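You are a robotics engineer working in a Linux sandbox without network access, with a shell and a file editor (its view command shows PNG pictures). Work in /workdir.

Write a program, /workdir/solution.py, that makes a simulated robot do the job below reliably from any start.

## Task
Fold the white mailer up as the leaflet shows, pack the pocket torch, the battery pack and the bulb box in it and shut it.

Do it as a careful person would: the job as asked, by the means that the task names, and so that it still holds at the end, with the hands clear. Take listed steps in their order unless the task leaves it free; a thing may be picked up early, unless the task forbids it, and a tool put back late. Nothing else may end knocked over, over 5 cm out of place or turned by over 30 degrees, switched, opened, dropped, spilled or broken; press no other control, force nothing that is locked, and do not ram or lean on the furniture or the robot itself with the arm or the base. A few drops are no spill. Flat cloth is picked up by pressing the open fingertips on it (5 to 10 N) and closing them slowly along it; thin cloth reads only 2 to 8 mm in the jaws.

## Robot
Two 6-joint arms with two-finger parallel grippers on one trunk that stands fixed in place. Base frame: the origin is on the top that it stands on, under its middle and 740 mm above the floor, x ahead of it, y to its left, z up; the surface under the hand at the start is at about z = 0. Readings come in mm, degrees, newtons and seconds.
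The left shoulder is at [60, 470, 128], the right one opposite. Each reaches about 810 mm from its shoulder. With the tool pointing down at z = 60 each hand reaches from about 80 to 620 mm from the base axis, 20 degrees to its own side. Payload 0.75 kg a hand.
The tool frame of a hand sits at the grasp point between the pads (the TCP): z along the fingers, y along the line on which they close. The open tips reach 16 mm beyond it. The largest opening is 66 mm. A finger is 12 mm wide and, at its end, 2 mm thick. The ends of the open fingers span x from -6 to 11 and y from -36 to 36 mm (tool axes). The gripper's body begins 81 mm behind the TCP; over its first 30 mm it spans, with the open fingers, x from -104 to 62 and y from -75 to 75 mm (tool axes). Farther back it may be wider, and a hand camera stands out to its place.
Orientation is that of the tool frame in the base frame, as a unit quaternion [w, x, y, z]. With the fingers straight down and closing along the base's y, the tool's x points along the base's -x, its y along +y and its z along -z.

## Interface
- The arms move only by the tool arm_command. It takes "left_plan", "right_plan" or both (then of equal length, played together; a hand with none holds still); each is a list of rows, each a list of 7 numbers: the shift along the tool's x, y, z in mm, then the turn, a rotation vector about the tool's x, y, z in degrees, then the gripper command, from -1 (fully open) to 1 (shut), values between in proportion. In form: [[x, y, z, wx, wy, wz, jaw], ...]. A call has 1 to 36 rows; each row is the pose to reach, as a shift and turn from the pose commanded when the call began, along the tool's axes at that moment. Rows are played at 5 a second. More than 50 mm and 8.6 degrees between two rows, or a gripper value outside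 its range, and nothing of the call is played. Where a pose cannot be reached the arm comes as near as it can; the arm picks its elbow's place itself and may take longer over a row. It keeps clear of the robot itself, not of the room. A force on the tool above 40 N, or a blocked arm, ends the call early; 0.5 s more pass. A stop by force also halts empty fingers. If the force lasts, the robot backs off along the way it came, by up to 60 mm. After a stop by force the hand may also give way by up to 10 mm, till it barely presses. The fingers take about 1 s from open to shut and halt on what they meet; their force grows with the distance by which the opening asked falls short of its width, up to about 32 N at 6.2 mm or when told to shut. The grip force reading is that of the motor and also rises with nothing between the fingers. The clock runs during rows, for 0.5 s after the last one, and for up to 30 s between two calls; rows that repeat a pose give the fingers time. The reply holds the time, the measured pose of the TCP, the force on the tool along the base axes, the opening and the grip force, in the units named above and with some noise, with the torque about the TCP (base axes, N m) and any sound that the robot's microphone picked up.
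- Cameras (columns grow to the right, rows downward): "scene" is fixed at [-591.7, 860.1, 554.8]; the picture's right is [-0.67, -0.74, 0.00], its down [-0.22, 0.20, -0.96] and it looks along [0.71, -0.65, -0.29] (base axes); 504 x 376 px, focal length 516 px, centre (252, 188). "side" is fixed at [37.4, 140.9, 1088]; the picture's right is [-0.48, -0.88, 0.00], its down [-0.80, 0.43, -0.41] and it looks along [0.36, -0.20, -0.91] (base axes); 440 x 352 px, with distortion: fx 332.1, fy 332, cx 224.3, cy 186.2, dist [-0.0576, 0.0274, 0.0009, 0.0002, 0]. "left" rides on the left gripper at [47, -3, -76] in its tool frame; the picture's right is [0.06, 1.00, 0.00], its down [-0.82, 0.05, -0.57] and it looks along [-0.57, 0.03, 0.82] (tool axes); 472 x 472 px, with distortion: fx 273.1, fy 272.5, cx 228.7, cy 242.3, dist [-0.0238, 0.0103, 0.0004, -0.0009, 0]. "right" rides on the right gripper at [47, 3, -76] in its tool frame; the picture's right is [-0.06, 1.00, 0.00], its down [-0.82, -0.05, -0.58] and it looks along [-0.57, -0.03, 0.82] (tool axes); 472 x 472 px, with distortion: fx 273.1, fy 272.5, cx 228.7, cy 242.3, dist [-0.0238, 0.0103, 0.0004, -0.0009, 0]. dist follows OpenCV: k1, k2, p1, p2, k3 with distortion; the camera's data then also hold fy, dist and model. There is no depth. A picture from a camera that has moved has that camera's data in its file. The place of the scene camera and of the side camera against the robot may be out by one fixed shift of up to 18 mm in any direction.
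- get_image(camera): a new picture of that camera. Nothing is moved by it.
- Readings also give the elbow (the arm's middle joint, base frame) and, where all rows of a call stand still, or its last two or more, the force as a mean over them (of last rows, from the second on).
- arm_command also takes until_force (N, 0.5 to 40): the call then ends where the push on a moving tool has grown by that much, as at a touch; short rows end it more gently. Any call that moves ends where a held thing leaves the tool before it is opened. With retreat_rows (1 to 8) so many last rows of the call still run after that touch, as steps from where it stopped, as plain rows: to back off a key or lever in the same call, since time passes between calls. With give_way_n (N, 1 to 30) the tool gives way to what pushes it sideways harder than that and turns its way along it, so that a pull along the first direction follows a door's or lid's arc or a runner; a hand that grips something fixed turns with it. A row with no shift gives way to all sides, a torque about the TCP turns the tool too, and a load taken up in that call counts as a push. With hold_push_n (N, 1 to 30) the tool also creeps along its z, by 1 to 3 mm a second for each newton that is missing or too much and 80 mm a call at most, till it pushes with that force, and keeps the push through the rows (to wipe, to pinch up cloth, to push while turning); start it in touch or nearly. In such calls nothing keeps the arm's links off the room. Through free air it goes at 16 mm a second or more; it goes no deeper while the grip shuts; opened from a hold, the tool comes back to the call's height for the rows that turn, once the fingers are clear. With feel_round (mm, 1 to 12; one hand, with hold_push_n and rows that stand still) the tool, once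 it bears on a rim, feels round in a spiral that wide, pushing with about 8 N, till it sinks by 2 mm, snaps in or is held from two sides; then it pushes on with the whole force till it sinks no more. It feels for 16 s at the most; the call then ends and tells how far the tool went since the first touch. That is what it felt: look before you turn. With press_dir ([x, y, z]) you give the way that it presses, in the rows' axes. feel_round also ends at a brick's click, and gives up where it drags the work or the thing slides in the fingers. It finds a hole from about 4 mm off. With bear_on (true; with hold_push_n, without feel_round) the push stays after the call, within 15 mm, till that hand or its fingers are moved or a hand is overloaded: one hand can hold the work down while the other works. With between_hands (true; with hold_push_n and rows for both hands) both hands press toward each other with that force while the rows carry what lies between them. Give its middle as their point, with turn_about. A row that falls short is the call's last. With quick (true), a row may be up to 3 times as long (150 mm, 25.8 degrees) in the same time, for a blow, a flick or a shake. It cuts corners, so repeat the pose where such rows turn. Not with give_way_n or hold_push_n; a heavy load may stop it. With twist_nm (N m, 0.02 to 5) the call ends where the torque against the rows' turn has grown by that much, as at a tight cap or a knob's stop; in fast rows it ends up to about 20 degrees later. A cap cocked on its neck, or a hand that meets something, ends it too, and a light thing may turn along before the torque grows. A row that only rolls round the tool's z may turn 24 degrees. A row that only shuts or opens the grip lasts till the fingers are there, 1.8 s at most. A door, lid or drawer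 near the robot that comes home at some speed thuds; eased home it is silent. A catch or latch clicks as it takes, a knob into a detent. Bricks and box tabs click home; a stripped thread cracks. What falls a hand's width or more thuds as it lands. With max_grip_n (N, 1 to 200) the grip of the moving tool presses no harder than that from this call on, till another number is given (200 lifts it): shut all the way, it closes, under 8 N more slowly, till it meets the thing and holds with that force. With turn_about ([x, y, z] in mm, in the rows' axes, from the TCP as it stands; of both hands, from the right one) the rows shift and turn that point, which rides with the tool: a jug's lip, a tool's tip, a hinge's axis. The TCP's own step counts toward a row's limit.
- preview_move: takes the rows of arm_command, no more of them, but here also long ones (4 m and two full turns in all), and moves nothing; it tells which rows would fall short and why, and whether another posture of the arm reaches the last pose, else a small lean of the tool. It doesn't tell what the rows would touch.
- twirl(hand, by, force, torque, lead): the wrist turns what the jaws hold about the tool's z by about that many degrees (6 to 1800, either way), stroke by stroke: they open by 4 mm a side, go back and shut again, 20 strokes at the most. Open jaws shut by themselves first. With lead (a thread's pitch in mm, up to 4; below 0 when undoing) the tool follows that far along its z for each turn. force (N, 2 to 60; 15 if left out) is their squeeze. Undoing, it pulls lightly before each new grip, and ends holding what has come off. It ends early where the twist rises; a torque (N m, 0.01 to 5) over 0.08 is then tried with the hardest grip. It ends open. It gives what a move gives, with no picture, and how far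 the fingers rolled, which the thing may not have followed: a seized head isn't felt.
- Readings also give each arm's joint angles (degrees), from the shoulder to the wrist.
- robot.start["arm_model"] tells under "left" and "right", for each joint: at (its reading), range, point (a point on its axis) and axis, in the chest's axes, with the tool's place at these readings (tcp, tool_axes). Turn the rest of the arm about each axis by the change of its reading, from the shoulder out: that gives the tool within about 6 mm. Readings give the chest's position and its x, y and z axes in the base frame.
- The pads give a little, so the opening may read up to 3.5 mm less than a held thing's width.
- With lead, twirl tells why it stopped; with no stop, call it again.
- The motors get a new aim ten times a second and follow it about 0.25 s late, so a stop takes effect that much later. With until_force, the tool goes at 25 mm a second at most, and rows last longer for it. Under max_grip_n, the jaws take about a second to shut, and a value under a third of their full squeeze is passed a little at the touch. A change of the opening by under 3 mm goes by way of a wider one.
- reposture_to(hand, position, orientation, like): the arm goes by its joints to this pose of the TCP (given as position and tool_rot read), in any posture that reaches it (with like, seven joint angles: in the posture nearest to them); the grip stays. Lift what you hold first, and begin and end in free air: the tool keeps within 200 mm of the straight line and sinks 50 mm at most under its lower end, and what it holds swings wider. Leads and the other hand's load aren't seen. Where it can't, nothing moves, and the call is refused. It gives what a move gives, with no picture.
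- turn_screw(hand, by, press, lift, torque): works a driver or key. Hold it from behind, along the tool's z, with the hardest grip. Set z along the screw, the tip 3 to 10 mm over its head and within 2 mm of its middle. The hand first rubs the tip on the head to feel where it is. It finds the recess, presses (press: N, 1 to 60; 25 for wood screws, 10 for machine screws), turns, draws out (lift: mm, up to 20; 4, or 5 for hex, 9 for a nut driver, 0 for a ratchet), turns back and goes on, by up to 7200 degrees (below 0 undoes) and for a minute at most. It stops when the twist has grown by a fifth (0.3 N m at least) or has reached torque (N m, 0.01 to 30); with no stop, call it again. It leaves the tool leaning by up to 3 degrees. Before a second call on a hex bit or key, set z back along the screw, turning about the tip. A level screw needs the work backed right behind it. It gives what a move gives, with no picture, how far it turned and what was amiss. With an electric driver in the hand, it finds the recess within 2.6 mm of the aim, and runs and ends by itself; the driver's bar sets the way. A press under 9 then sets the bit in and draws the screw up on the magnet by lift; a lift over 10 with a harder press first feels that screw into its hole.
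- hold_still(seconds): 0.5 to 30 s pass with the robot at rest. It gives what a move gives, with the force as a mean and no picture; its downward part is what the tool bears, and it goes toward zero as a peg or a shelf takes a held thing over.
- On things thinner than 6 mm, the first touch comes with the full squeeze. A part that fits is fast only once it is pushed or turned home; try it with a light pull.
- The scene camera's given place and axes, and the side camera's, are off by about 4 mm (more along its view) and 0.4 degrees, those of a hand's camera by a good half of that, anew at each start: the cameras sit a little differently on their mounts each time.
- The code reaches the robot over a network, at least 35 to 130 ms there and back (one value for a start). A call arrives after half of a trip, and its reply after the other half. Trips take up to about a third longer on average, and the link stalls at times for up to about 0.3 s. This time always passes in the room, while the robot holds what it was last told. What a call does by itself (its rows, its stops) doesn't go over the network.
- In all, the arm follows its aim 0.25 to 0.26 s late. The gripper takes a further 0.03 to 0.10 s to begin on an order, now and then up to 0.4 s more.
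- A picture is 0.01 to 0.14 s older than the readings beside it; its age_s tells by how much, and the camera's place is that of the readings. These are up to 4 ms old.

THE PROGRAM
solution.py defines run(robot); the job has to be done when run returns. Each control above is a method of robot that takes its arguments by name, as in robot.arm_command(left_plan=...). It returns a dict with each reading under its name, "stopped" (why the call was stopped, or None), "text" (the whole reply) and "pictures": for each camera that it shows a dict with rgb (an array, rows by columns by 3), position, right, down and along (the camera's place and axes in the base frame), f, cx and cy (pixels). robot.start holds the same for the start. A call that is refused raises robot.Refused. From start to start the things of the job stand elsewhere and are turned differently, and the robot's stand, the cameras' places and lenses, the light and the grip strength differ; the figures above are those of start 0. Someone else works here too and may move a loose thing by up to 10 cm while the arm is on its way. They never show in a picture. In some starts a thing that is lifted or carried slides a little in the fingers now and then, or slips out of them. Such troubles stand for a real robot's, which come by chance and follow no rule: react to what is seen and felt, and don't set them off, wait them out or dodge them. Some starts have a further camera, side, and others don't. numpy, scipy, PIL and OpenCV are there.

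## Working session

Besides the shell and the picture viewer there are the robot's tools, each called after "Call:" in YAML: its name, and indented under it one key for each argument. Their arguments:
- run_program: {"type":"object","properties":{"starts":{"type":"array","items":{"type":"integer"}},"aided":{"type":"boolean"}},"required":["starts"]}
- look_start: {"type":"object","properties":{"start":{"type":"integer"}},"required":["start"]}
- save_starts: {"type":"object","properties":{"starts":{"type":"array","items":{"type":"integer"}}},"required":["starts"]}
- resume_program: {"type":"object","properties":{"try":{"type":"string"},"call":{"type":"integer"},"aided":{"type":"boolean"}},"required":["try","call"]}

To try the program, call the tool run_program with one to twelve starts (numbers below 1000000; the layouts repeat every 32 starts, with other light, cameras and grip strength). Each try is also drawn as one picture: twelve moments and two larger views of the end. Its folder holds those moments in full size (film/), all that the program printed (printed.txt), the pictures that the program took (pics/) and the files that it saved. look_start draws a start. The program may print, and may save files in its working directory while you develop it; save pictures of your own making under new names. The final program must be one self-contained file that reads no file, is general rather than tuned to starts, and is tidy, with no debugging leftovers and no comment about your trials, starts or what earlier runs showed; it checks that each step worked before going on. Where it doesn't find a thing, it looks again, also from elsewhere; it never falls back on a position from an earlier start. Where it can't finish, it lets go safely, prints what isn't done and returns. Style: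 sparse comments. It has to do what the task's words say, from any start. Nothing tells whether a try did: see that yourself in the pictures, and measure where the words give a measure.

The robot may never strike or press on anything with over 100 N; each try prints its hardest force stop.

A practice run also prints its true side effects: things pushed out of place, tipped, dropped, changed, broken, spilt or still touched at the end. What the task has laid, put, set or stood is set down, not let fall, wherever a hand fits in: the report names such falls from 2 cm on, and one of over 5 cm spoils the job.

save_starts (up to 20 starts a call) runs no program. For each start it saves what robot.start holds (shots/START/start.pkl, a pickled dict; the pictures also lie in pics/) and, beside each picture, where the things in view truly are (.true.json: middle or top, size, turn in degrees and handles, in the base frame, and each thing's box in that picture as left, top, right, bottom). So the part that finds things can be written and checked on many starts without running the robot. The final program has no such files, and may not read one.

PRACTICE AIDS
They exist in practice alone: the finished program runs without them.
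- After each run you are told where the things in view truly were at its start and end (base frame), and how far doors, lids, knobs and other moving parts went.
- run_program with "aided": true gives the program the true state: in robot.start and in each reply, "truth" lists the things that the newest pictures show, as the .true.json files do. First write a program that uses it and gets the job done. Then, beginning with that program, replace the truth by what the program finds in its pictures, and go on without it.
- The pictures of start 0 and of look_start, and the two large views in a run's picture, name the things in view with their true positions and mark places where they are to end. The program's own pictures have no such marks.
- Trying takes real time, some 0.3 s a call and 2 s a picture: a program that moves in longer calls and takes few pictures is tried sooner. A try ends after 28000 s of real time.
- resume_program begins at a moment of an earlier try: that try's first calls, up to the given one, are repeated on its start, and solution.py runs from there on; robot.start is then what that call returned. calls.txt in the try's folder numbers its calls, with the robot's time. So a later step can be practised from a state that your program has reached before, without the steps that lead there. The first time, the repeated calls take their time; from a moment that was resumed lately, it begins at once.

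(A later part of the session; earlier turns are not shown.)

```bash
cd /workdir; cat src/d_arm.py src/e_look.py
```

```text
# ---------------------------------------------------------------- arms

JOINTS = [0, 1, 3, 4, 5, 6]
UPPER_ARM, FOREARM, HAND = np.array([59.55, 0, 300]), 300, 199.7
JOINT_DRAG = np.array([.33, .57, .42, .18, .1, .3])      # degrees that a joint trails its command
JOINT_GIVE = np.array([.55, .152, .147, .9, .45, 0])       # degrees a N m
BODY = np.array([[0, -48, -103, 27], [0, 0, -108, 30], [0, 48, -103, 27], [-42, 0, -110, 26], [-78, 0, -108, 27],
                 [48, 0, -82, 15], [0, 0, -155, 35], [0, 0, -200, 40]], float)
WALL = -600
FINGER = np.array([[4, 1, 11, 6], [3, 3, -2, 11], [1, 6, -22, 18], [0, 8, -52, 26]], float)


class Arm:
    """Joint angles are as read; adding offset to them gives the true posture."""

    def __init__(self, start, name):
        model = start['arm_model'][name]
        self.name, self.limits = name, np.array(model['range'])[JOINTS]
        self.root, self.sense = model['point'][1] + np.round(start['chest position']), np.sign(model['axis'][0][2])
        self.offset, self.bias, self.way = np.zeros((3, 6))
        self.mount = self.given_mount = inv(read_pose(start, name)) @ camera_pose(start['pictures'][name])
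        self.tints = View(start['pictures'][name], np.eye(4)).tint + np.array([-.07, .07])
        self.read(start)
        self.want, self.sent, self.opening, self.press, self.drag = self.q, None, 66, 0, 0
        self.holds, self.load, self.lean = None, np.zeros((0, 4)), 0

    def links(self, q):
        A = rot(EZ * self.sense * q[0])
        B, C = A @ rot(EY * q[1]), A @ rot(EY * (q[1] + q[2]))
        D = C @ rot(EZ * self.sense * q[3])
        R = D @ rot(EY * q[4]) @ rot(EZ * self.sense * q[5])
        elbow = self.root + B @ UPPER_ARM
        wrist = elbow + C[:, 2] * FOREARM
        turn_axes = [self.sense * EZ, A[:, 1], A[:, 1], self.sense * C[:, 2], D[:, 1], self.sense * R[:, 2]]
        return pose(R, wrist + R[:, 2] * HAND), elbow, wrist, turn_axes

    def true_pose(self, q):
        return self.links(q + self.offset)[0]

    def postures(self, T):
        """Both wrist postures for a pose, and how much the arm falls short of it."""
        w = T[:3, 3] - T[:3, 2] * HAND - self.root
        d, u, lean = norm(w), norm(UPPER_ARM), deg(np.arctan2(UPPER_ARM[0], UPPER_ARM[2]))
        turn = deg(np.arctan2(w[1], w[0]))
        bend = deg(np.arccos(np.clip((d * d - u * u - FOREARM ** 2) / (2 * u * FOREARM), -1, 1)))
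        lift = deg(np.arccos(w[2] / d) - np.arctan2(FOREARM * sin(bend), u + FOREARM * cos(bend))) - lean
        W = (rot(EZ * turn) @ rot(EY * (lift + bend + lean))).T @ T[:3, :3]
        a, b, c = deg([np.arctan2(W[1, 2], W[0, 2]), np.arccos(np.clip(W[2, 2], -1, 1)), np.arctan2(W[2, 1], -W[2, 0])])
        s = self.sense
        return [np.array([s * turn, lift, bend + lean, wrap(s * a + k), b * cos(k), wrap(s * c + k)])
                for k in (0, 180)], d - u - FOREARM + 8

    def as_read(self, T, near):
        return min(self.postures(T)[0], key=lambda q: np.abs(q - near)[3:].sum())

    def heel(self, q):
        """The bend of the upper arm, which swings backward when the hand comes near."""
        return self.root + UPPER_ARM[2] * np.array([sin(q[1]) * cos(q[0]), self.sense * sin(q[1]) * sin(q[0]), cos(q[1])])

    def room(self, q):
        return min(*(q - self.limits[:, 0]), *(self.limits[:, 1] - q), self.heel(q)[1] - WALL - 62)

    def solve(self, T, near):
        q = self.as_read(T, near + self.offset) - self.offset
        if self.postures(T)[1] > 0 or self.room(q) < 2:
            raise Trouble(f'the {self.name} hand cannot reach {np.round(T[:3, 3])}')
        return q

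    def line(self, poses, q, mm, degrees):
        path, A = [q], self.true_pose(q)
        for B in poses:
            n = int(np.ceil(max(1, *np.divide(gap(A, B), (mm, degrees)))))
            for i in range(n):
                path.append(self.solve(blend(A, B, (i + 1) / n), path[-1]))
            A = B

    def read(self, reply):
        self.q = self.as_read(read_pose(reply, self.name), np.array(reply[self.name + '_joint angles'])[JOINTS])
        self.force = np.array(reply.get(self.name + '_mean force', reply[self.name + '_ft_force']))
        self.width = reply[self.name + '_width']

    @property
    def at(self):
        return self.true_pose(self.q)

    @property
    def goal(self):
        return self.true_pose(self.want)

    def command(self, q):
        """The pose to send so that the soft joints come to rest at q, pressing down and dragging as told."""
        T, elbow, wrist, turn_axes = self.links(q)
        step = (T - self.links(self.want)[0])[:2, 3]
        self.way, self.want = np.clip(self.way + (q - self.want) * 10, -1, 1), q
        pivots = [self.root, self.root, elbow, elbow, wrist, wrist]
        forces = [(1, .3 * self.root + .7 * elbow, 7.85 * EZ), (2, elbow + (wrist - elbow) / 3, 3.14 * EZ),
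                  (3, wrist + (elbow - wrist) / 6, 4.02 * EZ), (4, apply(T, [0, 0, -147]), 1.18 * EZ),
                  (5, apply(T, [-10, 0, -95]), 6.87 * EZ),
                  (5, apply(T, [4, 0, 16]), np.r_[self.drag * step / (norm(step) + .1), -1] * self.press)]
        load = [sum(np.cross(at - pivots[i], f / 1000) @ turn_axes[i] for k, at, f in forces if k >= i) for i in range(6)]
        return self.links(q + JOINT_GIVE * load + self.bias + JOINT_DRAG * self.way)[0]

    def spheres(self, q, fingers=None):
        """The hand and the forearm as spheres, with 'all' of the fingers, their 'roots' or none of them."""
        T, elbow, wrist, _ = self.links(q + self.offset)
        finger = FINGER[{'all': 0, 'roots': 2, None: 4}[fingers]:] + [0, self.opening / 2, 0, 0]
        hand = np.r_[BODY, finger, finger * [1, -1, 1, 1], self.load[:None if fingers == 'all' else 0]]
        arm = [[*(wrist + (elbow - wrist) * t), 32 + 24 * t] for t in np.linspace(.2, 1, 5)] + [[*self.heel(q), 48]]
        return np.r_[np.c_[apply(T, hand[:, :3]), hand[:, 3]], arm]


class Rig:
    """Moves both arms and keeps them clear of each other and of what stands about."""

    def __init__(self, robot):
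        self.robot = robot
        self.arms = self.left, self.right = [Arm(robot.start, name) for name in ('left', 'right')]
        self.M, self.angles, self.doubts, self.clicks, self.failures = np.eye(4), {}, [], 0, 0
        self.dice = np.random.default_rng(0)
        self.fixtures = np.array([[0, 0, z, 48 if z < 100 else 35] for z in range(20, 700, 40)]
                                 + [[*a.root[:2], z, r] for a in self.arms for z, r in ((0, 95), (90, 65))], float)

    def other(self, arm):
        return self.right if arm is self.left else self.left

    def call(self, name, **args):
        reply = getattr(self.robot, name)(**args)
        if 'left_position' in reply:
            for arm in self.arms:
                arm.read(reply)
        self.clicks += ''.join(re.findall('heard:.*', reply.get('text', ''))).count('click')
        return reply

    def card(self, *changes, but=(), wary=0):
        """Spheres on the raised parts of the mailer, as it is and with each change of its creases."""
        keep = np.array([name not in but for name in PANELS])[GRID_PANEL]
        P = np.concatenate([folded({**self.angles, **change}, GRID_PANEL[keep], GRID_AT[keep])
                            for change in ({}, *changes, *self.doubts)])
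        P = np.unique(np.round(P[P[:, 2] > 8] / 6), axis=0) * 6
        return np.c_[apply(self.M, P), 3 + wary * P[:, 2]]

    def clearance(self, arm, path, around, fingers):
        around, out = np.r_[self.fixtures, around], []
        for q in path:
            S = arm.spheres(q, fingers)
            low = (S[:, 2] - S[:, 3])[:None if fingers == 'all' else len(BODY)]
            out.append(min(distance(S, around), low.min() - 14, (S[:, 1] - S[:, 3]).min() - WALL))
        return np.array(out)

    def choose(self, arm, options, around=None, fingers=None, limit=60, costs=None):
        """Of the options (lists of poses), the number of the easiest one and its path in the joints."""
        mate, ranked = self.other(arm), []
        around = mate.spheres(mate.q, 'all') if around is None else around
        for k, poses in enumerate(options):
            for q in arm.postures(poses[0])[0]:
                try:
                    path = arm.line(poses, q - arm.offset, 25, 8)
                except Trouble:
                    continue
                cost = (np.abs(path[0] - arm.want).sum() / 60 + max(0, np.abs(np.diff(path, axis=0)).max() - 14)
                        + max(0, 10 - min(map(arm.room, path))) + max(0, 14 - np.abs(path[:, 4]).min()))
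                cost += (0 if costs is None else costs[k]) + self.dice.uniform(-3, 3) * self.failures
                ranked.append((cost, k, path))
        best = (limit, None, None)
        for cost, k, path in sorted(ranked, key=lambda r: r[0]):
            if cost < best[0]:
                cost += 1.5 * max(0, 20 - self.clearance(arm, path, around, fingers).min())
                best = min(best, (cost, k, path), key=lambda r: r[0])
        if best[1] is None:
            raise Trouble(f'the {arm.name} hand has no way to work at {np.round(options[0][-1][:3, 3])}')
        self.cost = best[0]
        return best[1:]

    def route(self, arm, q, legs):
        """Postures to pass on the way to q, each leg straight in the joints; legs keeps their shortfalls of room."""
        def lifted(near):
            found = [[]]
            for dz, back in itertools.product((50, 110, 180), (0, 80, -80)):
                T = raised(arm.true_pose(near), dz)
                T[:2, 3] += back * unit(arm.root[:2] - T[:2, 3])
                try:
                    found.append([arm.solve(T, near)])
                except Trouble:
                    pass
            return found

        def shortfall(a, b):
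            key = a.tobytes() + b.tobytes()
            if key not in legs:
                t = np.linspace(0, 1, int(np.abs(b - a).max() / 6) + 8)
                clear = self.clearance(arm, a + (b - a) * t[:, None], around, 'all')
                allowed = np.minimum(20, np.minimum(max(clear[0] - 3, -30) + 200 * t * (clear[0] < 20),
                                                    max(clear[-1] - 3, -30) + 200 * (1 - t) * (clear[-1] < 20)))
                legs[key] = max(0, (allowed - clear).max())
            return legs[key]

        mate = self.other(arm)
        best, around = (np.inf, [q]), np.r_[self.card(wary=.06), mate.spheres(mate.q, 'all')]
        for a, b in sorted(itertools.product(lifted(arm.want), lifted(q)), key=lambda ab: len(ab[0] + ab[1])):
            way = [arm.want, *a, *b, q]
            best = min(best, (sum(map(shortfall, way, way[1:])), way[1:]), key=lambda r: r[0])
            if best[0] == 0:
                break
        return best[1]

    def jump(self, arm, q):
        """Goes to a posture by the joints, and tells whether the robot found a way."""
        before, T = (arm.want, arm.way), arm.command(q)
        x, y, z, w = Rotation.from_matrix(T[:3, :3]).as_quat().tolist()
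        try:
            reply = self.call('reposture_to', hand=arm.name, position=T[:3, 3].tolist(), orientation=[w, x, y, z],
                              like=np.insert(q, 2, 0).tolist())
        except self.robot.Refused as refusal:
            self.note(f'REFUSED {refusal} {before[0]} {q}')
            arm.want, arm.way = before
            return False
        arm.sent = T
        self.check(reply)
        return True

    def anchor(self, arm):
        """Makes the commanded pose known again, as rows count from it."""
        if arm.sent is None and not self.jump(arm, arm.q):
            arm.sent = arm.links(arm.q)[0]

    def check(self, reply):
        if reply['stopped'] or 'out of reach' in reply['text'] or 'short by' in reply['text']:
            for arm in self.arms:
                arm.want, arm.sent, arm.press = arm.q, None, 0
            raise Trouble(reply['stopped'] or 'a move fell short')

    def go(self, arm, q, opening=None):
        """Takes the hand through free air to a posture."""
        if opening is not None and opening < arm.opening:
            self.grip(arm, opening)
        legs = {}
        for _ in range(6):
            refused = next((step for step in self.route(arm, q, legs) if not self.jump(arm, step)), None)
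            if refused is None:
                break
            legs[arm.want.tobytes() + refused.tobytes()] = 999
        need(refused is None, f'the {arm.name} hand finds no way')
        if opening is not None and opening > arm.opening:
            self.grip(arm, opening)

    def play(self, arm, path, openings=None, **extras):
        """Takes the arm through the postures, with an opening for each."""
        self.anchor(arm)
        rows, done = [(arm.sent, arm.opening)], 1
        for q, arm.opening in zip(path, openings or [arm.opening] * len(path)):
            A, B = rows[-1][0], arm.command(q)
            n = int(np.ceil(max(1, *np.divide(gap(A, B), (49, 8.4)))))
            rows += [(blend(A, B, (i + 1) / n), arm.opening) for i in range(n)]
        while done < len(rows):
            batch = rows[done:done + 36]
            steps = [(inv(arm.sent) @ T, opening) for T, opening in batch]
            plan = [np.r_[D[:3, 3], rotvec(D[:3, :3]), 1 - w / 33].tolist() for D, w in steps]
            arm.sent = batch[-1][0]
            reply = self.call('arm_command', **{arm.name + '_plan': plan}, **extras)
            slipped = re.search(r'row (\d+).*left the tool', reply['stopped'] or '')
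            if slipped and not arm.holds:
                done += max(1, int(slipped[1]) - 1)
                arm.sent = None
                self.anchor(arm)
            else:
                self.check(reply)
                done += 36
        arm.want = path[-1]

    def move(self, arm, *poses, openings=None, mm=12, degrees=4, rest=0, **extras):
        path, widths = [arm.want], [arm.opening]
        for T, width in zip(poses, openings or widths * len(poses)):
            leg = list(arm.line([T], path[-1], mm, degrees)[1:])
            path, widths = path + leg, widths + list(np.linspace(widths[-1], width, len(leg) + 1)[1:])
        self.play(arm, path[1:] + path[-1:] * rest, widths[1:] + widths[-1:] * rest, **extras)

    def follow(self, arm, poses, **extras):
        """Takes the hand through the poses, one pose a row."""
        self.play(arm, arm.line(poses, arm.want, 999, 999)[1:], **extras)

    def grip(self, arm, opening, **extras):
        self.play(arm, [arm.want], [opening], **extras)

    def bear(self, arm, force):
        arm.press, arm.drag = force, 0
        self.play(arm, [arm.want])

    def lean_on(self, arm, T, force):
        """Feels for the surface near the pose and presses on it; gives how much higher it lies."""
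        for dz in (2.5, 1.2, 0, -1.5):
            self.move(arm, raised(T, dz), mm=6)
            if arm.force[2] > 10:
                break
        higher = min(3, (arm.at - T)[2, 3])
        arm.want = arm.solve(raised(T, higher), arm.want)
        self.bear(arm, force)
        return higher

    def settle(self, arm, tolerance=1.0):
        for _ in range(2):
            if gap(arm.at, arm.goal)[0] < tolerance:
                break
            error = arm.want - arm.q
            big = np.abs(error) > .06
            arm.bias += error * big * np.where(error * arm.way > 0, 1, .5)
            arm.way = np.where(big, np.sign(error), arm.way)
            self.play(arm, [arm.want] * 2)

    def insist(self, arm, T, most=20):
        """Pushes on till the hand is at the pose in spite of what resists it."""
        more = np.zeros(3)
        for _ in range(2):
            more += (T - arm.at)[:3, 3]
            self.move(arm, pose(None, more * min(1, most / norm(more))) @ T, mm=4, rest=1)

    def picture(self, arm):
        cam = self.call('get_image', camera=arm.name)['pictures'][arm.name]
        q = arm.as_read(camera_pose(cam) @ inv(arm.given_mount), arm.q)
        return View(cam, arm.true_pose(q) @ arm.mount, q, arm.tints)




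# ---------------------------------------------------------------- finding things

CENTRE = np.array([0, 54, 0])
TABLE_X, TABLE_Y, CELL = np.arange(0, 701, 5), np.arange(-560, 341, 5), 5
WIDE = (40, 30, 20, 14, 8, 5, 3)
LOOKOUTS = [(380, -370), (420, -130), (330, 140), (230, -420), (520, -380), (200, 150), (480, 130), (250, -150)]


def item_spheres(name, place):
    length, width, _ = ITEMS[name][0]
    return np.c_[apply(place, np.outer(np.linspace(-.5, .5, 4), EX) * (length - width * .6)), np.full(4, width * .62)]


class Eyes(Rig):
    """Keeps track of the mailer, the items and the free part of the table."""

    def __init__(self, robot):
        super().__init__(robot)
        self.items, self.free = {}, np.zeros((len(TABLE_X), len(TABLE_Y)))

    def note(self, what):
        pass

    def nearer(self, point):
        return self.left if point[1] > -30 else self.right

    def bearing(self, arm, point):
        return deg(np.arctan2(*(point - arm.root)[1::-1]))

    def stand(self, arm, poses, costs=None):
        mate = self.other(arm)
        around = np.r_[self.card(wary=.1), mate.spheres(mate.q, 'all')]
        _, path = self.choose(arm, [[T, T] for T in poses], around, 'all', 40, costs)
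        self.go(arm, path[0], None if arm.holds else 66)

    def park(self, arm):
        side = np.sign(arm.root[1])
        if side * arm.goal[1, 3] < 350 or arm.goal[2, 3] < 150:
            self.stand(arm, [tool(aim(-20 * side, 0, roll), [340, 380 * side, 170]) for roll in (0, 90, -90)])

    def gazes(self, arm, point, distance, turn, tilt):
        """Hand poses with the camera on a line to the point."""
        C = back(pose(aim(self.bearing(arm, point) + turn, tilt), point), distance)
        return [C @ pose(rot(EZ * spin)) @ inv(arm.mount) for spin in range(0, 360, 45)]

    def overlook(self, x, y):
        point = np.array([x, y, 0])
        arm = self.nearer(point)
        if not self.other(arm).holds:
            self.park(self.other(arm))
        self.stand(arm, [T for tilt in (10, 22) for T in self.gazes(arm, point, 400, 0, tilt)], np.repeat([0, 3], 8))
        return self.picture(arm)

    def find_mailer(self):
        scene = self.call('get_image', camera='scene')['pictures']['scene']
        turns = range(0, 360, 5)
        score, self.M = View(scene, camera_pose(scene)).locate(self.angles, planar(300, -100, 0), 350, turns)
        for x, y in [np.clip(apply(self.M, CENTRE)[:2], (200, -330), (420, 200))] + LOOKOUTS[:3]:
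            score, M = self.overlook(x, y).locate(self.angles, planar(x, y, 0), 250, turns)
            self.note(f'view found {score:.2f}')
            if score > .45:
                self.M = M
                return
        raise Trouble('the mailer is not in sight')

    def calibration_shots(self, arm):
        target, shots = apply(self.M, CENTRE), []
        toward = arm.root - target
        target += unit(toward * [1, 1, 0]) * np.interp(norm(toward), (320, 420, 520, 650), (-100, 0, 0, 130))
        self.park(self.other(arm))
        for tilt, roll, reach in ((12, 0, 260), (15, 70, 220), (25, 140, 230), (25, -140, 230), (15, -70, 220)):
            turns = [aim(self.bearing(arm, target), tilt + more, roll) for more in (0, 12, -20, -35)]
            try:
                self.stand(arm, [pose(R, target - R @ apply(arm.mount, EZ * (reach + far))) for R in turns for far in (0, 30)])
            except Trouble:
                continue
            view = self.picture(arm)
            fit = max((Fit(view, M, {}, slide=(.01,) * 3, camera=(30, 6), reaches=WIDE + (3,))
                       for M in (self.M, view.locate({}, self.M, 130, range(-24, 25, 6))[1])), key=lambda f: f.score)
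            self.note(f'view {fit.matched} {fit.share:.2f}')
            if fit.matched > 90 and fit.share > .6:
                covariance = 4 * fit.covariance[3:, 3:] + np.diag(np.repeat([.4, .1], 3) ** 2)
                shots.append((arm, view, fit.camera, np.linalg.inv(np.linalg.cholesky(covariance))))
        need(len(shots) > 2, f'the {arm.name} camera does not make out the blank')
        return shots

    def calibrate(self):
        """Learns the joints' and cameras' errors from pictures of the flat blank."""
        shots = self.calibration_shots(self.right) + self.calibration_shots(self.left)
        shifts = [camera_shift([s[1] for s in shots if s[0] is arm], arm.given_mount) for arm in self.arms]
        spread = np.r_[np.tile([1, .6, .6, 2, 1.2, 3, .5, .5, .5, .25, .25, .25], 2), 30, 30, 8]

        def adopt(x):
            v = x * spread
            for arm, shift, own in zip(self.arms, shifts, v[:24].reshape(2, 12)):
                arm.offset, arm.mount = own[:6], pose(None, shift + own[6:9]) @ arm.given_mount @ pose(rot(own[9:]))
            return self.M @ planar(*v[24:])

        def errors(x):
            M = adopt(x)
            return np.concatenate([W @ delta(C, inv(M) @ arm.true_pose(view.posture) @ arm.mount)
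                                   for arm, view, C, W in shots] + [x])

        best = least_squares(errors, np.zeros(len(spread)), loss='soft_l1', f_scale=2, max_nfev=20)
        agreed = best.cost < 7 * len(shots)
        self.M = adopt(best.x * agreed)
        self.note(f'cal {best.cost:.0f} {len(shots)} {self.left.offset} {self.right.offset}')
        need(agreed, 'the pictures of the blank do not agree')

    def chart(self, views):
        """Notes how far each spot of the table is from anything on it, and where the leaflet stands."""
        cells, corner = grid(TABLE_X, TABLE_Y), (TABLE_X[0], TABLE_Y[0])
        blank = cv2.dilate(views[0].shadow(self.M, {}, corner, self.free.shape, CELL), np.ones((7, 7))) > 0
        bare = np.any([v.under((np.abs(v.green) < .09) * (v.robot == 0), cells) for v in views], 0)
        white = np.any([v.under(v.white, cells) > .3 for v in views], 0) & ~bare & ~blank
        self.free = CELL * cv2.distanceTransform(np.pad(bare | blank, 1).astype(np.uint8), cv2.DIST_L2, 5)[1:-1, 1:-1]
        white &= (cells[..., 0] > 380) & (np.abs(cells[..., 1] + 150) < 390)
        white = cv2.morphologyEx(cv2.morphologyEx(white.astype(np.uint8), cv2.MORPH_CLOSE, np.ones((3, 3))),
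                                 cv2.MORPH_OPEN, np.ones((11, 11)))
        patch = cv2.connectedComponents(white)[1]
        white = patch == 1 + np.bincount(patch.ravel(), minlength=2)[1:].argmax()
        foot = [(TABLE_X[column.argmax()], y) for column, y in zip(white.T[::5], TABLE_Y[::5]) if column.any()]
        self.fixtures = np.r_[self.fixtures, np.reshape([(x + 20 + .4 * z, y, z, 20) for x, y in foot
                                                         for z in range(0, 270, 33)], (-1, 4))]
        self.note(f'view leaflet {np.array(foot[::3]).tolist()}')

    def spot(self, name, views, limit=.3):
        """Notes where the views show an item, or forgets its place."""
        near = self.items.pop(name, self.M)
        found = [(misfit + gap(near, P)[0] / 1000, P) for view in views for misfit, P in view.find(name)
                 if misfit < limit and P[1, 3] < TABLE_Y[-1]]
        if found:
            self.items[name] = min(found, key=lambda f: f[0])[1]
        return bool(found)

    def seek(self, name):
        need(name in self.items or any(self.spot(name, [self.overlook(*xy)])
                                       for xy in sorted(LOOKOUTS, key=lambda xy: (xy[1] > 0) != (name == TORCH))),
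             f'the {name} is not in sight')
        return self.items[name]

    def take_stock(self):
        self.find_mailer()
        self.calibrate()
        views = [self.overlook(*xy) for xy in LOOKOUTS[2::-1]]
        self.chart(views)
        for name in ITEMS:
            self.spot(name, views)
            self.note(f'item {name}')

    def adopt(self, fit, names=()):
        if fit.good:
            self.M, self.angles, self.doubts = fit.M, fit.angles, []
        self.note(f'look {fit.matched} {fit.share:.2f} {fit.bare:.2f} ' + ' '.join(f'{n}~{fit.angles[n]:.0f}' for n in names))
        return fit.good

    def look(self, arm):
        fit = Fit(self.picture(arm), self.M, self.angles)
        self.adopt(fit)
        need(not fit.wrong, 'the mailer is not where it was')

    def weigh(self, view, places, guesses, slide, reaches):
        """The best fit from any of the places, trying each guess at each named crease in turn."""
        free = dict.fromkeys(guesses, 8)
        fit = max((Fit(view, M, self.angles, free, slide, reaches=reaches) for M in places), key=lambda f: f.score)
        for name, values in guesses.items():
            others = [Fit(view, fit.M, {**fit.angles, name: a}, free, reaches=(24, 14, 8, 5, 3)) for a in values]
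            fit = max([fit] + others, key=lambda f: f.score + 4 * (f is fit))
        return fit

    def viewpoint(self, arm, panels, distance, tilts):
        """Takes the hand to where its camera sees most of the mailer and of the named panels."""
        weight = 1 + 5 * np.isin(EDGE_PANEL, [list(PANELS).index(name) for name in panels])
        point, poses, seen = apply(self.M, (0, 0, 25) if self.angles.get('back') else CENTRE), [], []
        for turn, tilt in itertools.product(range(-90, 91, 30), tilts):
            poses += self.gazes(arm, point, distance, turn, tilt)
            C = inv(self.M) @ poses[-1] @ arm.mount
            i, kind, *_ = in_sight(C[:3, 3], self.angles)
            P = apply(inv(C), folded(self.angles, EDGE_PANEL[i], EDGE_AT[i]))
            seen += [weight[i][(kind != FACE) & (norm(P[:, :2], axis=1) < .6 * P[:, 2])].sum()] * 8
        self.stand(arm, poses, 25 * (1 - np.array(seen) / max(seen)))

    def survey(self, arm, guesses=None, tilts=(12, 27, 42)):
        """Finds the mailer anew, and the angles of the creases that there are guesses for."""
        guesses = guesses or {}
        for distance, span, turn in ((260, 130, 36), (340, 160, 180), (410, 220, 180)):
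            self.viewpoint(arm, guesses, distance + 50 * bool(self.doubts), tilts)
            view = self.picture(arm)
            places = self.M, view.locate(self.angles, self.M, span, range(-turn, turn + 1, 6))[1]
            if self.adopt(self.weigh(view, places, guesses, (20, 20, 8), WIDE), guesses):
                return view
        raise Trouble('the mailer is not made out')
```

```bash
cd /workdir; cat src/f_hands.py
```

```text
# ---------------------------------------------------------------- holding and moving things

BLANK = KDTree(GRID_AT[:, :2])
RIM_SPOTS = [(0, 245), (190, 0), (-190, 0), *itertools.product((105, -105), (-80, 170))]


def on_flap(name, angles, radius, along, behind=3):
    """A point behind a flap's outer face, in the mailer's frame and clear of the table."""
    a = angles.get(name, 0)
    p = apply(crease(name, angles), [radius * cos(a) + behind * sin(a), along, radius * sin(a) - behind * cos(a)])
    return np.r_[p[:2], max(p[2], 4.5)]


class Hands(Eyes):
    def __init__(self, robot):
        super().__init__(robot)
        self.hands, self.inside = {1: self.left, -1: self.right}, set()

    def hold(self, arm, work, spots, changes, opening=66, force=18):
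        """Presses the mailer down with both fingertips, out of the way of the other hand's work.

        A spot is (x, y, the way the hand points over the mailer)."""
        mate = self.other(arm)
        around = np.concatenate([self.card(*changes)] + [mate.spheres(q, 'all') for q in work])
        options = [tool(aim(azimuth, tilt, roll), [x, y, CARD + 5 * sin(tilt) - 1])
                   for (x, y, azimuth), tilt, roll in itertools.product(spots, (10, 20, 30, 40), (0, 180))]
        k, path = self.choose(arm, [[self.M @ raised(T, 25), self.M @ T] for T in options], around, 'roots')
        self.note(f'work hold {np.array(spots[k // 8])} {k % 8 // 2 * 10 + 10} {k % 2 * 180} cost {self.cost:.0f}')
        self.go(arm, path[0], opening)
        self.settle(arm)
        self.look(arm)
        self.lean_on(arm, self.M @ options[k], force)

    def lift_off(self, arm):
        arm.press = 0
        self.move(arm, raised(arm.goal, 25))

    def work(self, arm, plan, variants, opening, moving=(), holder=None, fingers=None, costs=None):
        """Brings the hand to the start of the best variant of a plan, looks, and plans anew from there.

        A holder (spots, changes of the creases) has the other hand press the mailer down first."""
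        mate = self.other(arm)
        other = mate.spheres(mate.q, 'all')
        if holder:
            x, y, azimuth = holder[0][0]
            other = np.array([[*apply(self.M @ pose(aim(azimuth, 25), (x, y, 0)), -EZ * d), d * .55] for d in (25, 60, 115)])
        around = np.r_[self.card(but=moving), other]
        k, path = self.choose(arm, [plan(v) for v in variants], around, fingers, costs=costs)
        self.note(f'work {np.array(variants[k])} cost {self.cost:.0f}')
        self.go(arm, path[0], opening)
        if holder:
            self.hold(mate, path, *holder)
        self.settle(arm)
        self.look(arm)
        return plan(variants[k])

    def across(self, name, bent, radius, along, lean, finger, inward=0):
        """Tool pose with a flap between the fingers, leaning along its crease."""
        angles = {**self.angles, **bent}
        P = self.M @ crease(name, angles) @ pose(rot(-EY * angles.get(name, 0)))
        return P @ tool(axes([-cos(lean), -sin(lean), 0], finger * EZ), [radius, along, inward])

    def seize(self, side, wall, goal=None):
        """Holds the mailer by the front or side wall at one end, slides it to any goal, and frees the other hand."""
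        def plan(variant):
            T = self.across(name, {name: 90}, 43, along, *variant, inward)
            way = [T] + [blend(self.M, goal, t) @ inv(self.M) @ T for t in np.linspace(.1, 1, 10) if goal is not None]
            return [back(T, 55), *way, back(way[-1], 60)]

        arm = self.hands[side]
        name, along, leans, inward = (('front', 25 * side, (30 * side, 18 * side), 0) if wall == 'front' else
                                      ('outer' + MARK[side], -18 * side, (-30 * side, -15 * side, -42 * side), 3.3))
        self.release(self.other(arm))
        if arm.holds == name and goal is None:
            return
        self.release(arm)
        self.park(self.other(arm))
        self.survey(arm)
        variants, card = list(itertools.product(leans, (1, -1))), self.card(wary=.04)
        room = [min(distance(np.c_[apply(T, BODY[:, :3]), BODY[:, 3]], card) for T in plan(v)[:2]) for v in variants]
        costs = 2 * np.maximum(0, 20 - np.array(room)) + [6 * (lean == 18 * side) for lean, _ in variants]
        poses = self.work(arm, plan, variants, 30, PANELS, costs=costs)
        self.move(arm, *poses[:2], mm=10)
        self.grip(arm, 0, max_grip_n=22)
        arm.holds = name
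        self.note(f'seized {arm.width}')
        need(abs(arm.width - 2.3 - 2 * inward) < 1.8 + inward / 2, f'the {arm.name} hand has missed the wall')
        if goal is not None:
            self.move(arm, *poses[2:-1], rest=2)
            self.M = goal
            self.note('carried#')

    def release(self, arm):
        if arm.holds in PANELS:
            arm.holds, arm.press = None, 0
            self.grip(arm, 26, max_grip_n=200)
            self.move(arm, back(arm.goal, 58), mm=20)

    def way_to(self, goal):
        """Places that take the flat blank to the goal: a shift, a turn about its middle and another shift."""
        low = self.fixtures[self.fixtures[:, 2] <= 20]
        things = np.concatenate([low] + [item_spheres(*item) for item in self.items.items()])
        weight = np.where(np.arange(len(things)) < len(low), 1, .06)
        start, end = (np.r_[apply(M, CENTRE)[:2], yaw_of(M)] for M in (self.M, goal))

        def cost(way):
            knots = np.concatenate([np.linspace(a, b, 1 + int(norm((b - a) / (30, 30, 8))), endpoint=False)
                                    for a, b in zip(way, way[1:])])
            local = np.array([apply(inv(planar(*knot)), things[:, :3]) for knot in knots]) + CENTRE
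            crowding = weight * np.maximum(0, 22 + things[:, 3] - BLANK.query(local[..., :2])[0])
            return crowding.max(1).sum() + len(knots) + 6 * np.any(way[1] != start), knots

        short, hubs = wrap(end[2] - start[2]), grid(range(215, 336, 20), range(-200, -59, 20)).reshape(-1, 3)[:, :2]
        hubs = [*hubs] + [start[:2]] * int(norm(hubs - start[:2], axis=1).min() < 25 or abs(short) < 4)
        turns = [short] + [short - 360 * np.sign(short)] * int(abs(short) > 110)
        way = min((np.array([start, [*hub, start[2]], [*hub, start[2] + turn], [*end[:2], start[2] + turn]])
                   for hub in hubs for turn in turns), key=lambda way: cost(way)[0])
        return np.diff(way, axis=0), [planar(*knot) @ pose(None, -CENTRE) for knot in cost(way)[1]]

    def slide(self, step):
        """Shifts the flat blank under the right fingertips, or turns it about the left ones; the step is x, y, yaw."""
        def moved(t):
            return pose(None, np.r_[step[:2] * t, 0]) @ self.M @ about(CENTRE, EZ * step[2] * t)

        def plan(k):
            spot, tilt, roll = variants[k]
            spot = np.r_[spot, CARD - 1 + 4 * abs(sin(tilt))]
            points = [apply(moved(t), spot) for t in np.linspace(0, 1, 11)]
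            ways = np.array([self.bearing(self.right, point) for point in points])
            rolls = roll + ways - ways[5] - step[2] * np.linspace(-.5, .5, 11)
            poses = [tool(aim(way, tilt, roll), point) for way, roll, point in zip(ways, rolls, points)]
            return [raised(poses[0], 25), *poses, raised(poses[-1], 25)]

        spots, holder = [CENTRE[:2]], None
        if step[2]:
            toward = self.bearing(self.left, self.M[:3, 3]) - yaw_of(self.M)
            spots = sorted(RIM_SPOTS, key=lambda spot: max(apply(moved(t), [*spot, 0])[1] for t in (0, 1)))[:3]
            holder = [(*CENTRE[:2], toward + more) for more in (0, 30, -30)], [], 0, 3
        variants = list(itertools.product(spots, (0, 15, 30, -20), (0, 90, -90)))
        poses = self.work(self.right, plan, range(len(variants)), 0, holder=holder, costs=np.arange(len(variants)) // 12 * 4)
        self.move(self.right, poses[0], raised(poses[1], 1), mm=6)
        self.right.press, self.right.drag = 12, .8
        self.play(self.right, self.right.line([poses[1]] * 4 + poses[2:-1], self.right.want, 9, 4),
                  hold_push_n=17, press_dir=(-poses[1][2, :3]).tolist())
        self.M = moved(1)
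        self.note('slid')
        for arm in self.arms[0 if holder else 1:]:
            self.lift_off(arm)

    def holder(self, name):
        return next((arm for arm in self.arms if arm.holds == name), None)

    def pick(self, name, lengthwise=False):
        """Picks an item up from the table, unless it is in a hand already, and gives that hand."""
        def plan(turn, lean):
            T = self.items[name] @ tool(aim(turn + 90 * lengthwise, 0) @ rot(EY * lean), [0, 0, 3.5 - height / 2])
            return [raised(T, 55), T]

        length, width, height = ITEMS[name][0]
        span = length if lengthwise else width
        for _ in range(7):
            if self.holder(name):
                return self.holder(name)
            arm = self.nearer(self.seek(name)[:3, 3])
            mate = self.other(arm)
            self.park(mate)
            turns, leans = (0, 180) * 3, np.repeat((0, 12, 24), 2)
            k, path = self.choose(arm, list(map(plan, turns, leans)), np.r_[self.card(), mate.spheres(mate.q, 'all')],
                                  'roots', costs=leans)
            arm.lean = leans[k]
            self.go(arm, path[0], 66)
            self.settle(arm)
            if not self.spot(name, [self.picture(arm)]):
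                continue
            self.note(f'item {name}')
            poses = min(plan(0, arm.lean), plan(180, arm.lean), key=lambda p: gap(p[0], arm.goal)[1])
            if not alike(poses[0], arm.goal, 14, 14):
                continue
            opening = min(66, span + 24)
            self.move(arm, poses[0], raised(poses[1], 20), openings=[66, opening])
            self.settle(arm)
            self.move(arm, poses[1], mm=5, rest=1)
            self.grip(arm, 0, max_grip_n=22)
            self.note(f'gripped {arm.width}')
            if -5 < arm.width - span < 4:
                arm.holds, arm.load = name, item_spheres(name, inv(poses[1]) @ self.items.pop(name))
            else:
                self.grip(arm, opening, max_grip_n=200)
            self.move(arm, raised(poses[1], 45))
        raise Trouble(f'the {name} cannot be picked up')

    def set_down(self, arm, T, retreat):
        need(arm.width > 12, f'the {arm.holds} has slipped out')
        self.move(arm, back(T, 12), mm=10)
        self.settle(arm, 2)
        self.move(arm, T, mm=3, rest=2)
        self.note(f'down {arm.width}')
        arm.holds, arm.load = None, arm.load[:0]
        self.grip(arm, min(66, arm.width + 8), max_grip_n=200)
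        self.move(arm, back(T, 15), mm=5)
        self.move(arm, back(T, retreat), mm=15)

    def put_aside(self, arm, keep_off):
        """Sets the item in the hand down on the nearest bare spot that is off the given spheres."""
        name, (length, _, height) = arm.holds, ITEMS[arm.holds][0]
        cells = grid(TABLE_X, TABLE_Y)[::3, ::3][self.free[::3, ::3] > length / 2 + 20]
        around = np.concatenate([keep_off] + [item_spheres(*item) + [0, 0, 0, 25] for item in self.items.items()])
        cells = cells[(cdist(cells, around[:, :3]) - around[:, 3]).min(1) > length / 2 + 12]
        cells = cells[np.argsort(norm(cells - arm.goal[:3, 3], axis=1))[:40]]
        need(len(cells), f'there is no room for the {name}')
        options = [tool(aim(self.bearing(arm, cell) + turn, 0) @ rot(EY * arm.lean), cell + 4.5 * EZ)
                   for cell in cells for turn in (0, 90, -90)]
        k, path = self.choose(arm, [[raised(T, 45), T] for T in options], costs=np.arange(len(options)) / 30)
        self.go(arm, path[0])
        self.settle(arm)
        along = options[k][:3, :3] @ (arm.load[-1] - arm.load[0])[:3]
        self.set_down(arm, options[k], 55)
        self.items[name] = pose(axes(EZ, np.cross(EZ, along)), cells[k // 3] + EZ * height / 2)
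        self.note(f'item {name}')

    def recover(self):
        """Lets go of the mailer and takes both hands off it; an item stays in the hand."""
        self.doubts = [{'back': a, 'lid': 0} for a in (45, 70, 90, 110)]
        for arm in self.arms:
            if arm.holds in PANELS or arm.width < 12:
                arm.holds, arm.load = None, arm.load[:0]
            arm.press = 0
            for way in (back(arm.at, 55), raised(arm.at, 55), back(arm.at, 25)):
                try:
                    if not arm.holds:
                        self.grip(arm, min(66, arm.width + 16), max_grip_n=200)
                    if arm.at[2, 3] < 240:
                        self.move(arm, way)
                    break
                except (Trouble, self.robot.Refused):
                    continue
```

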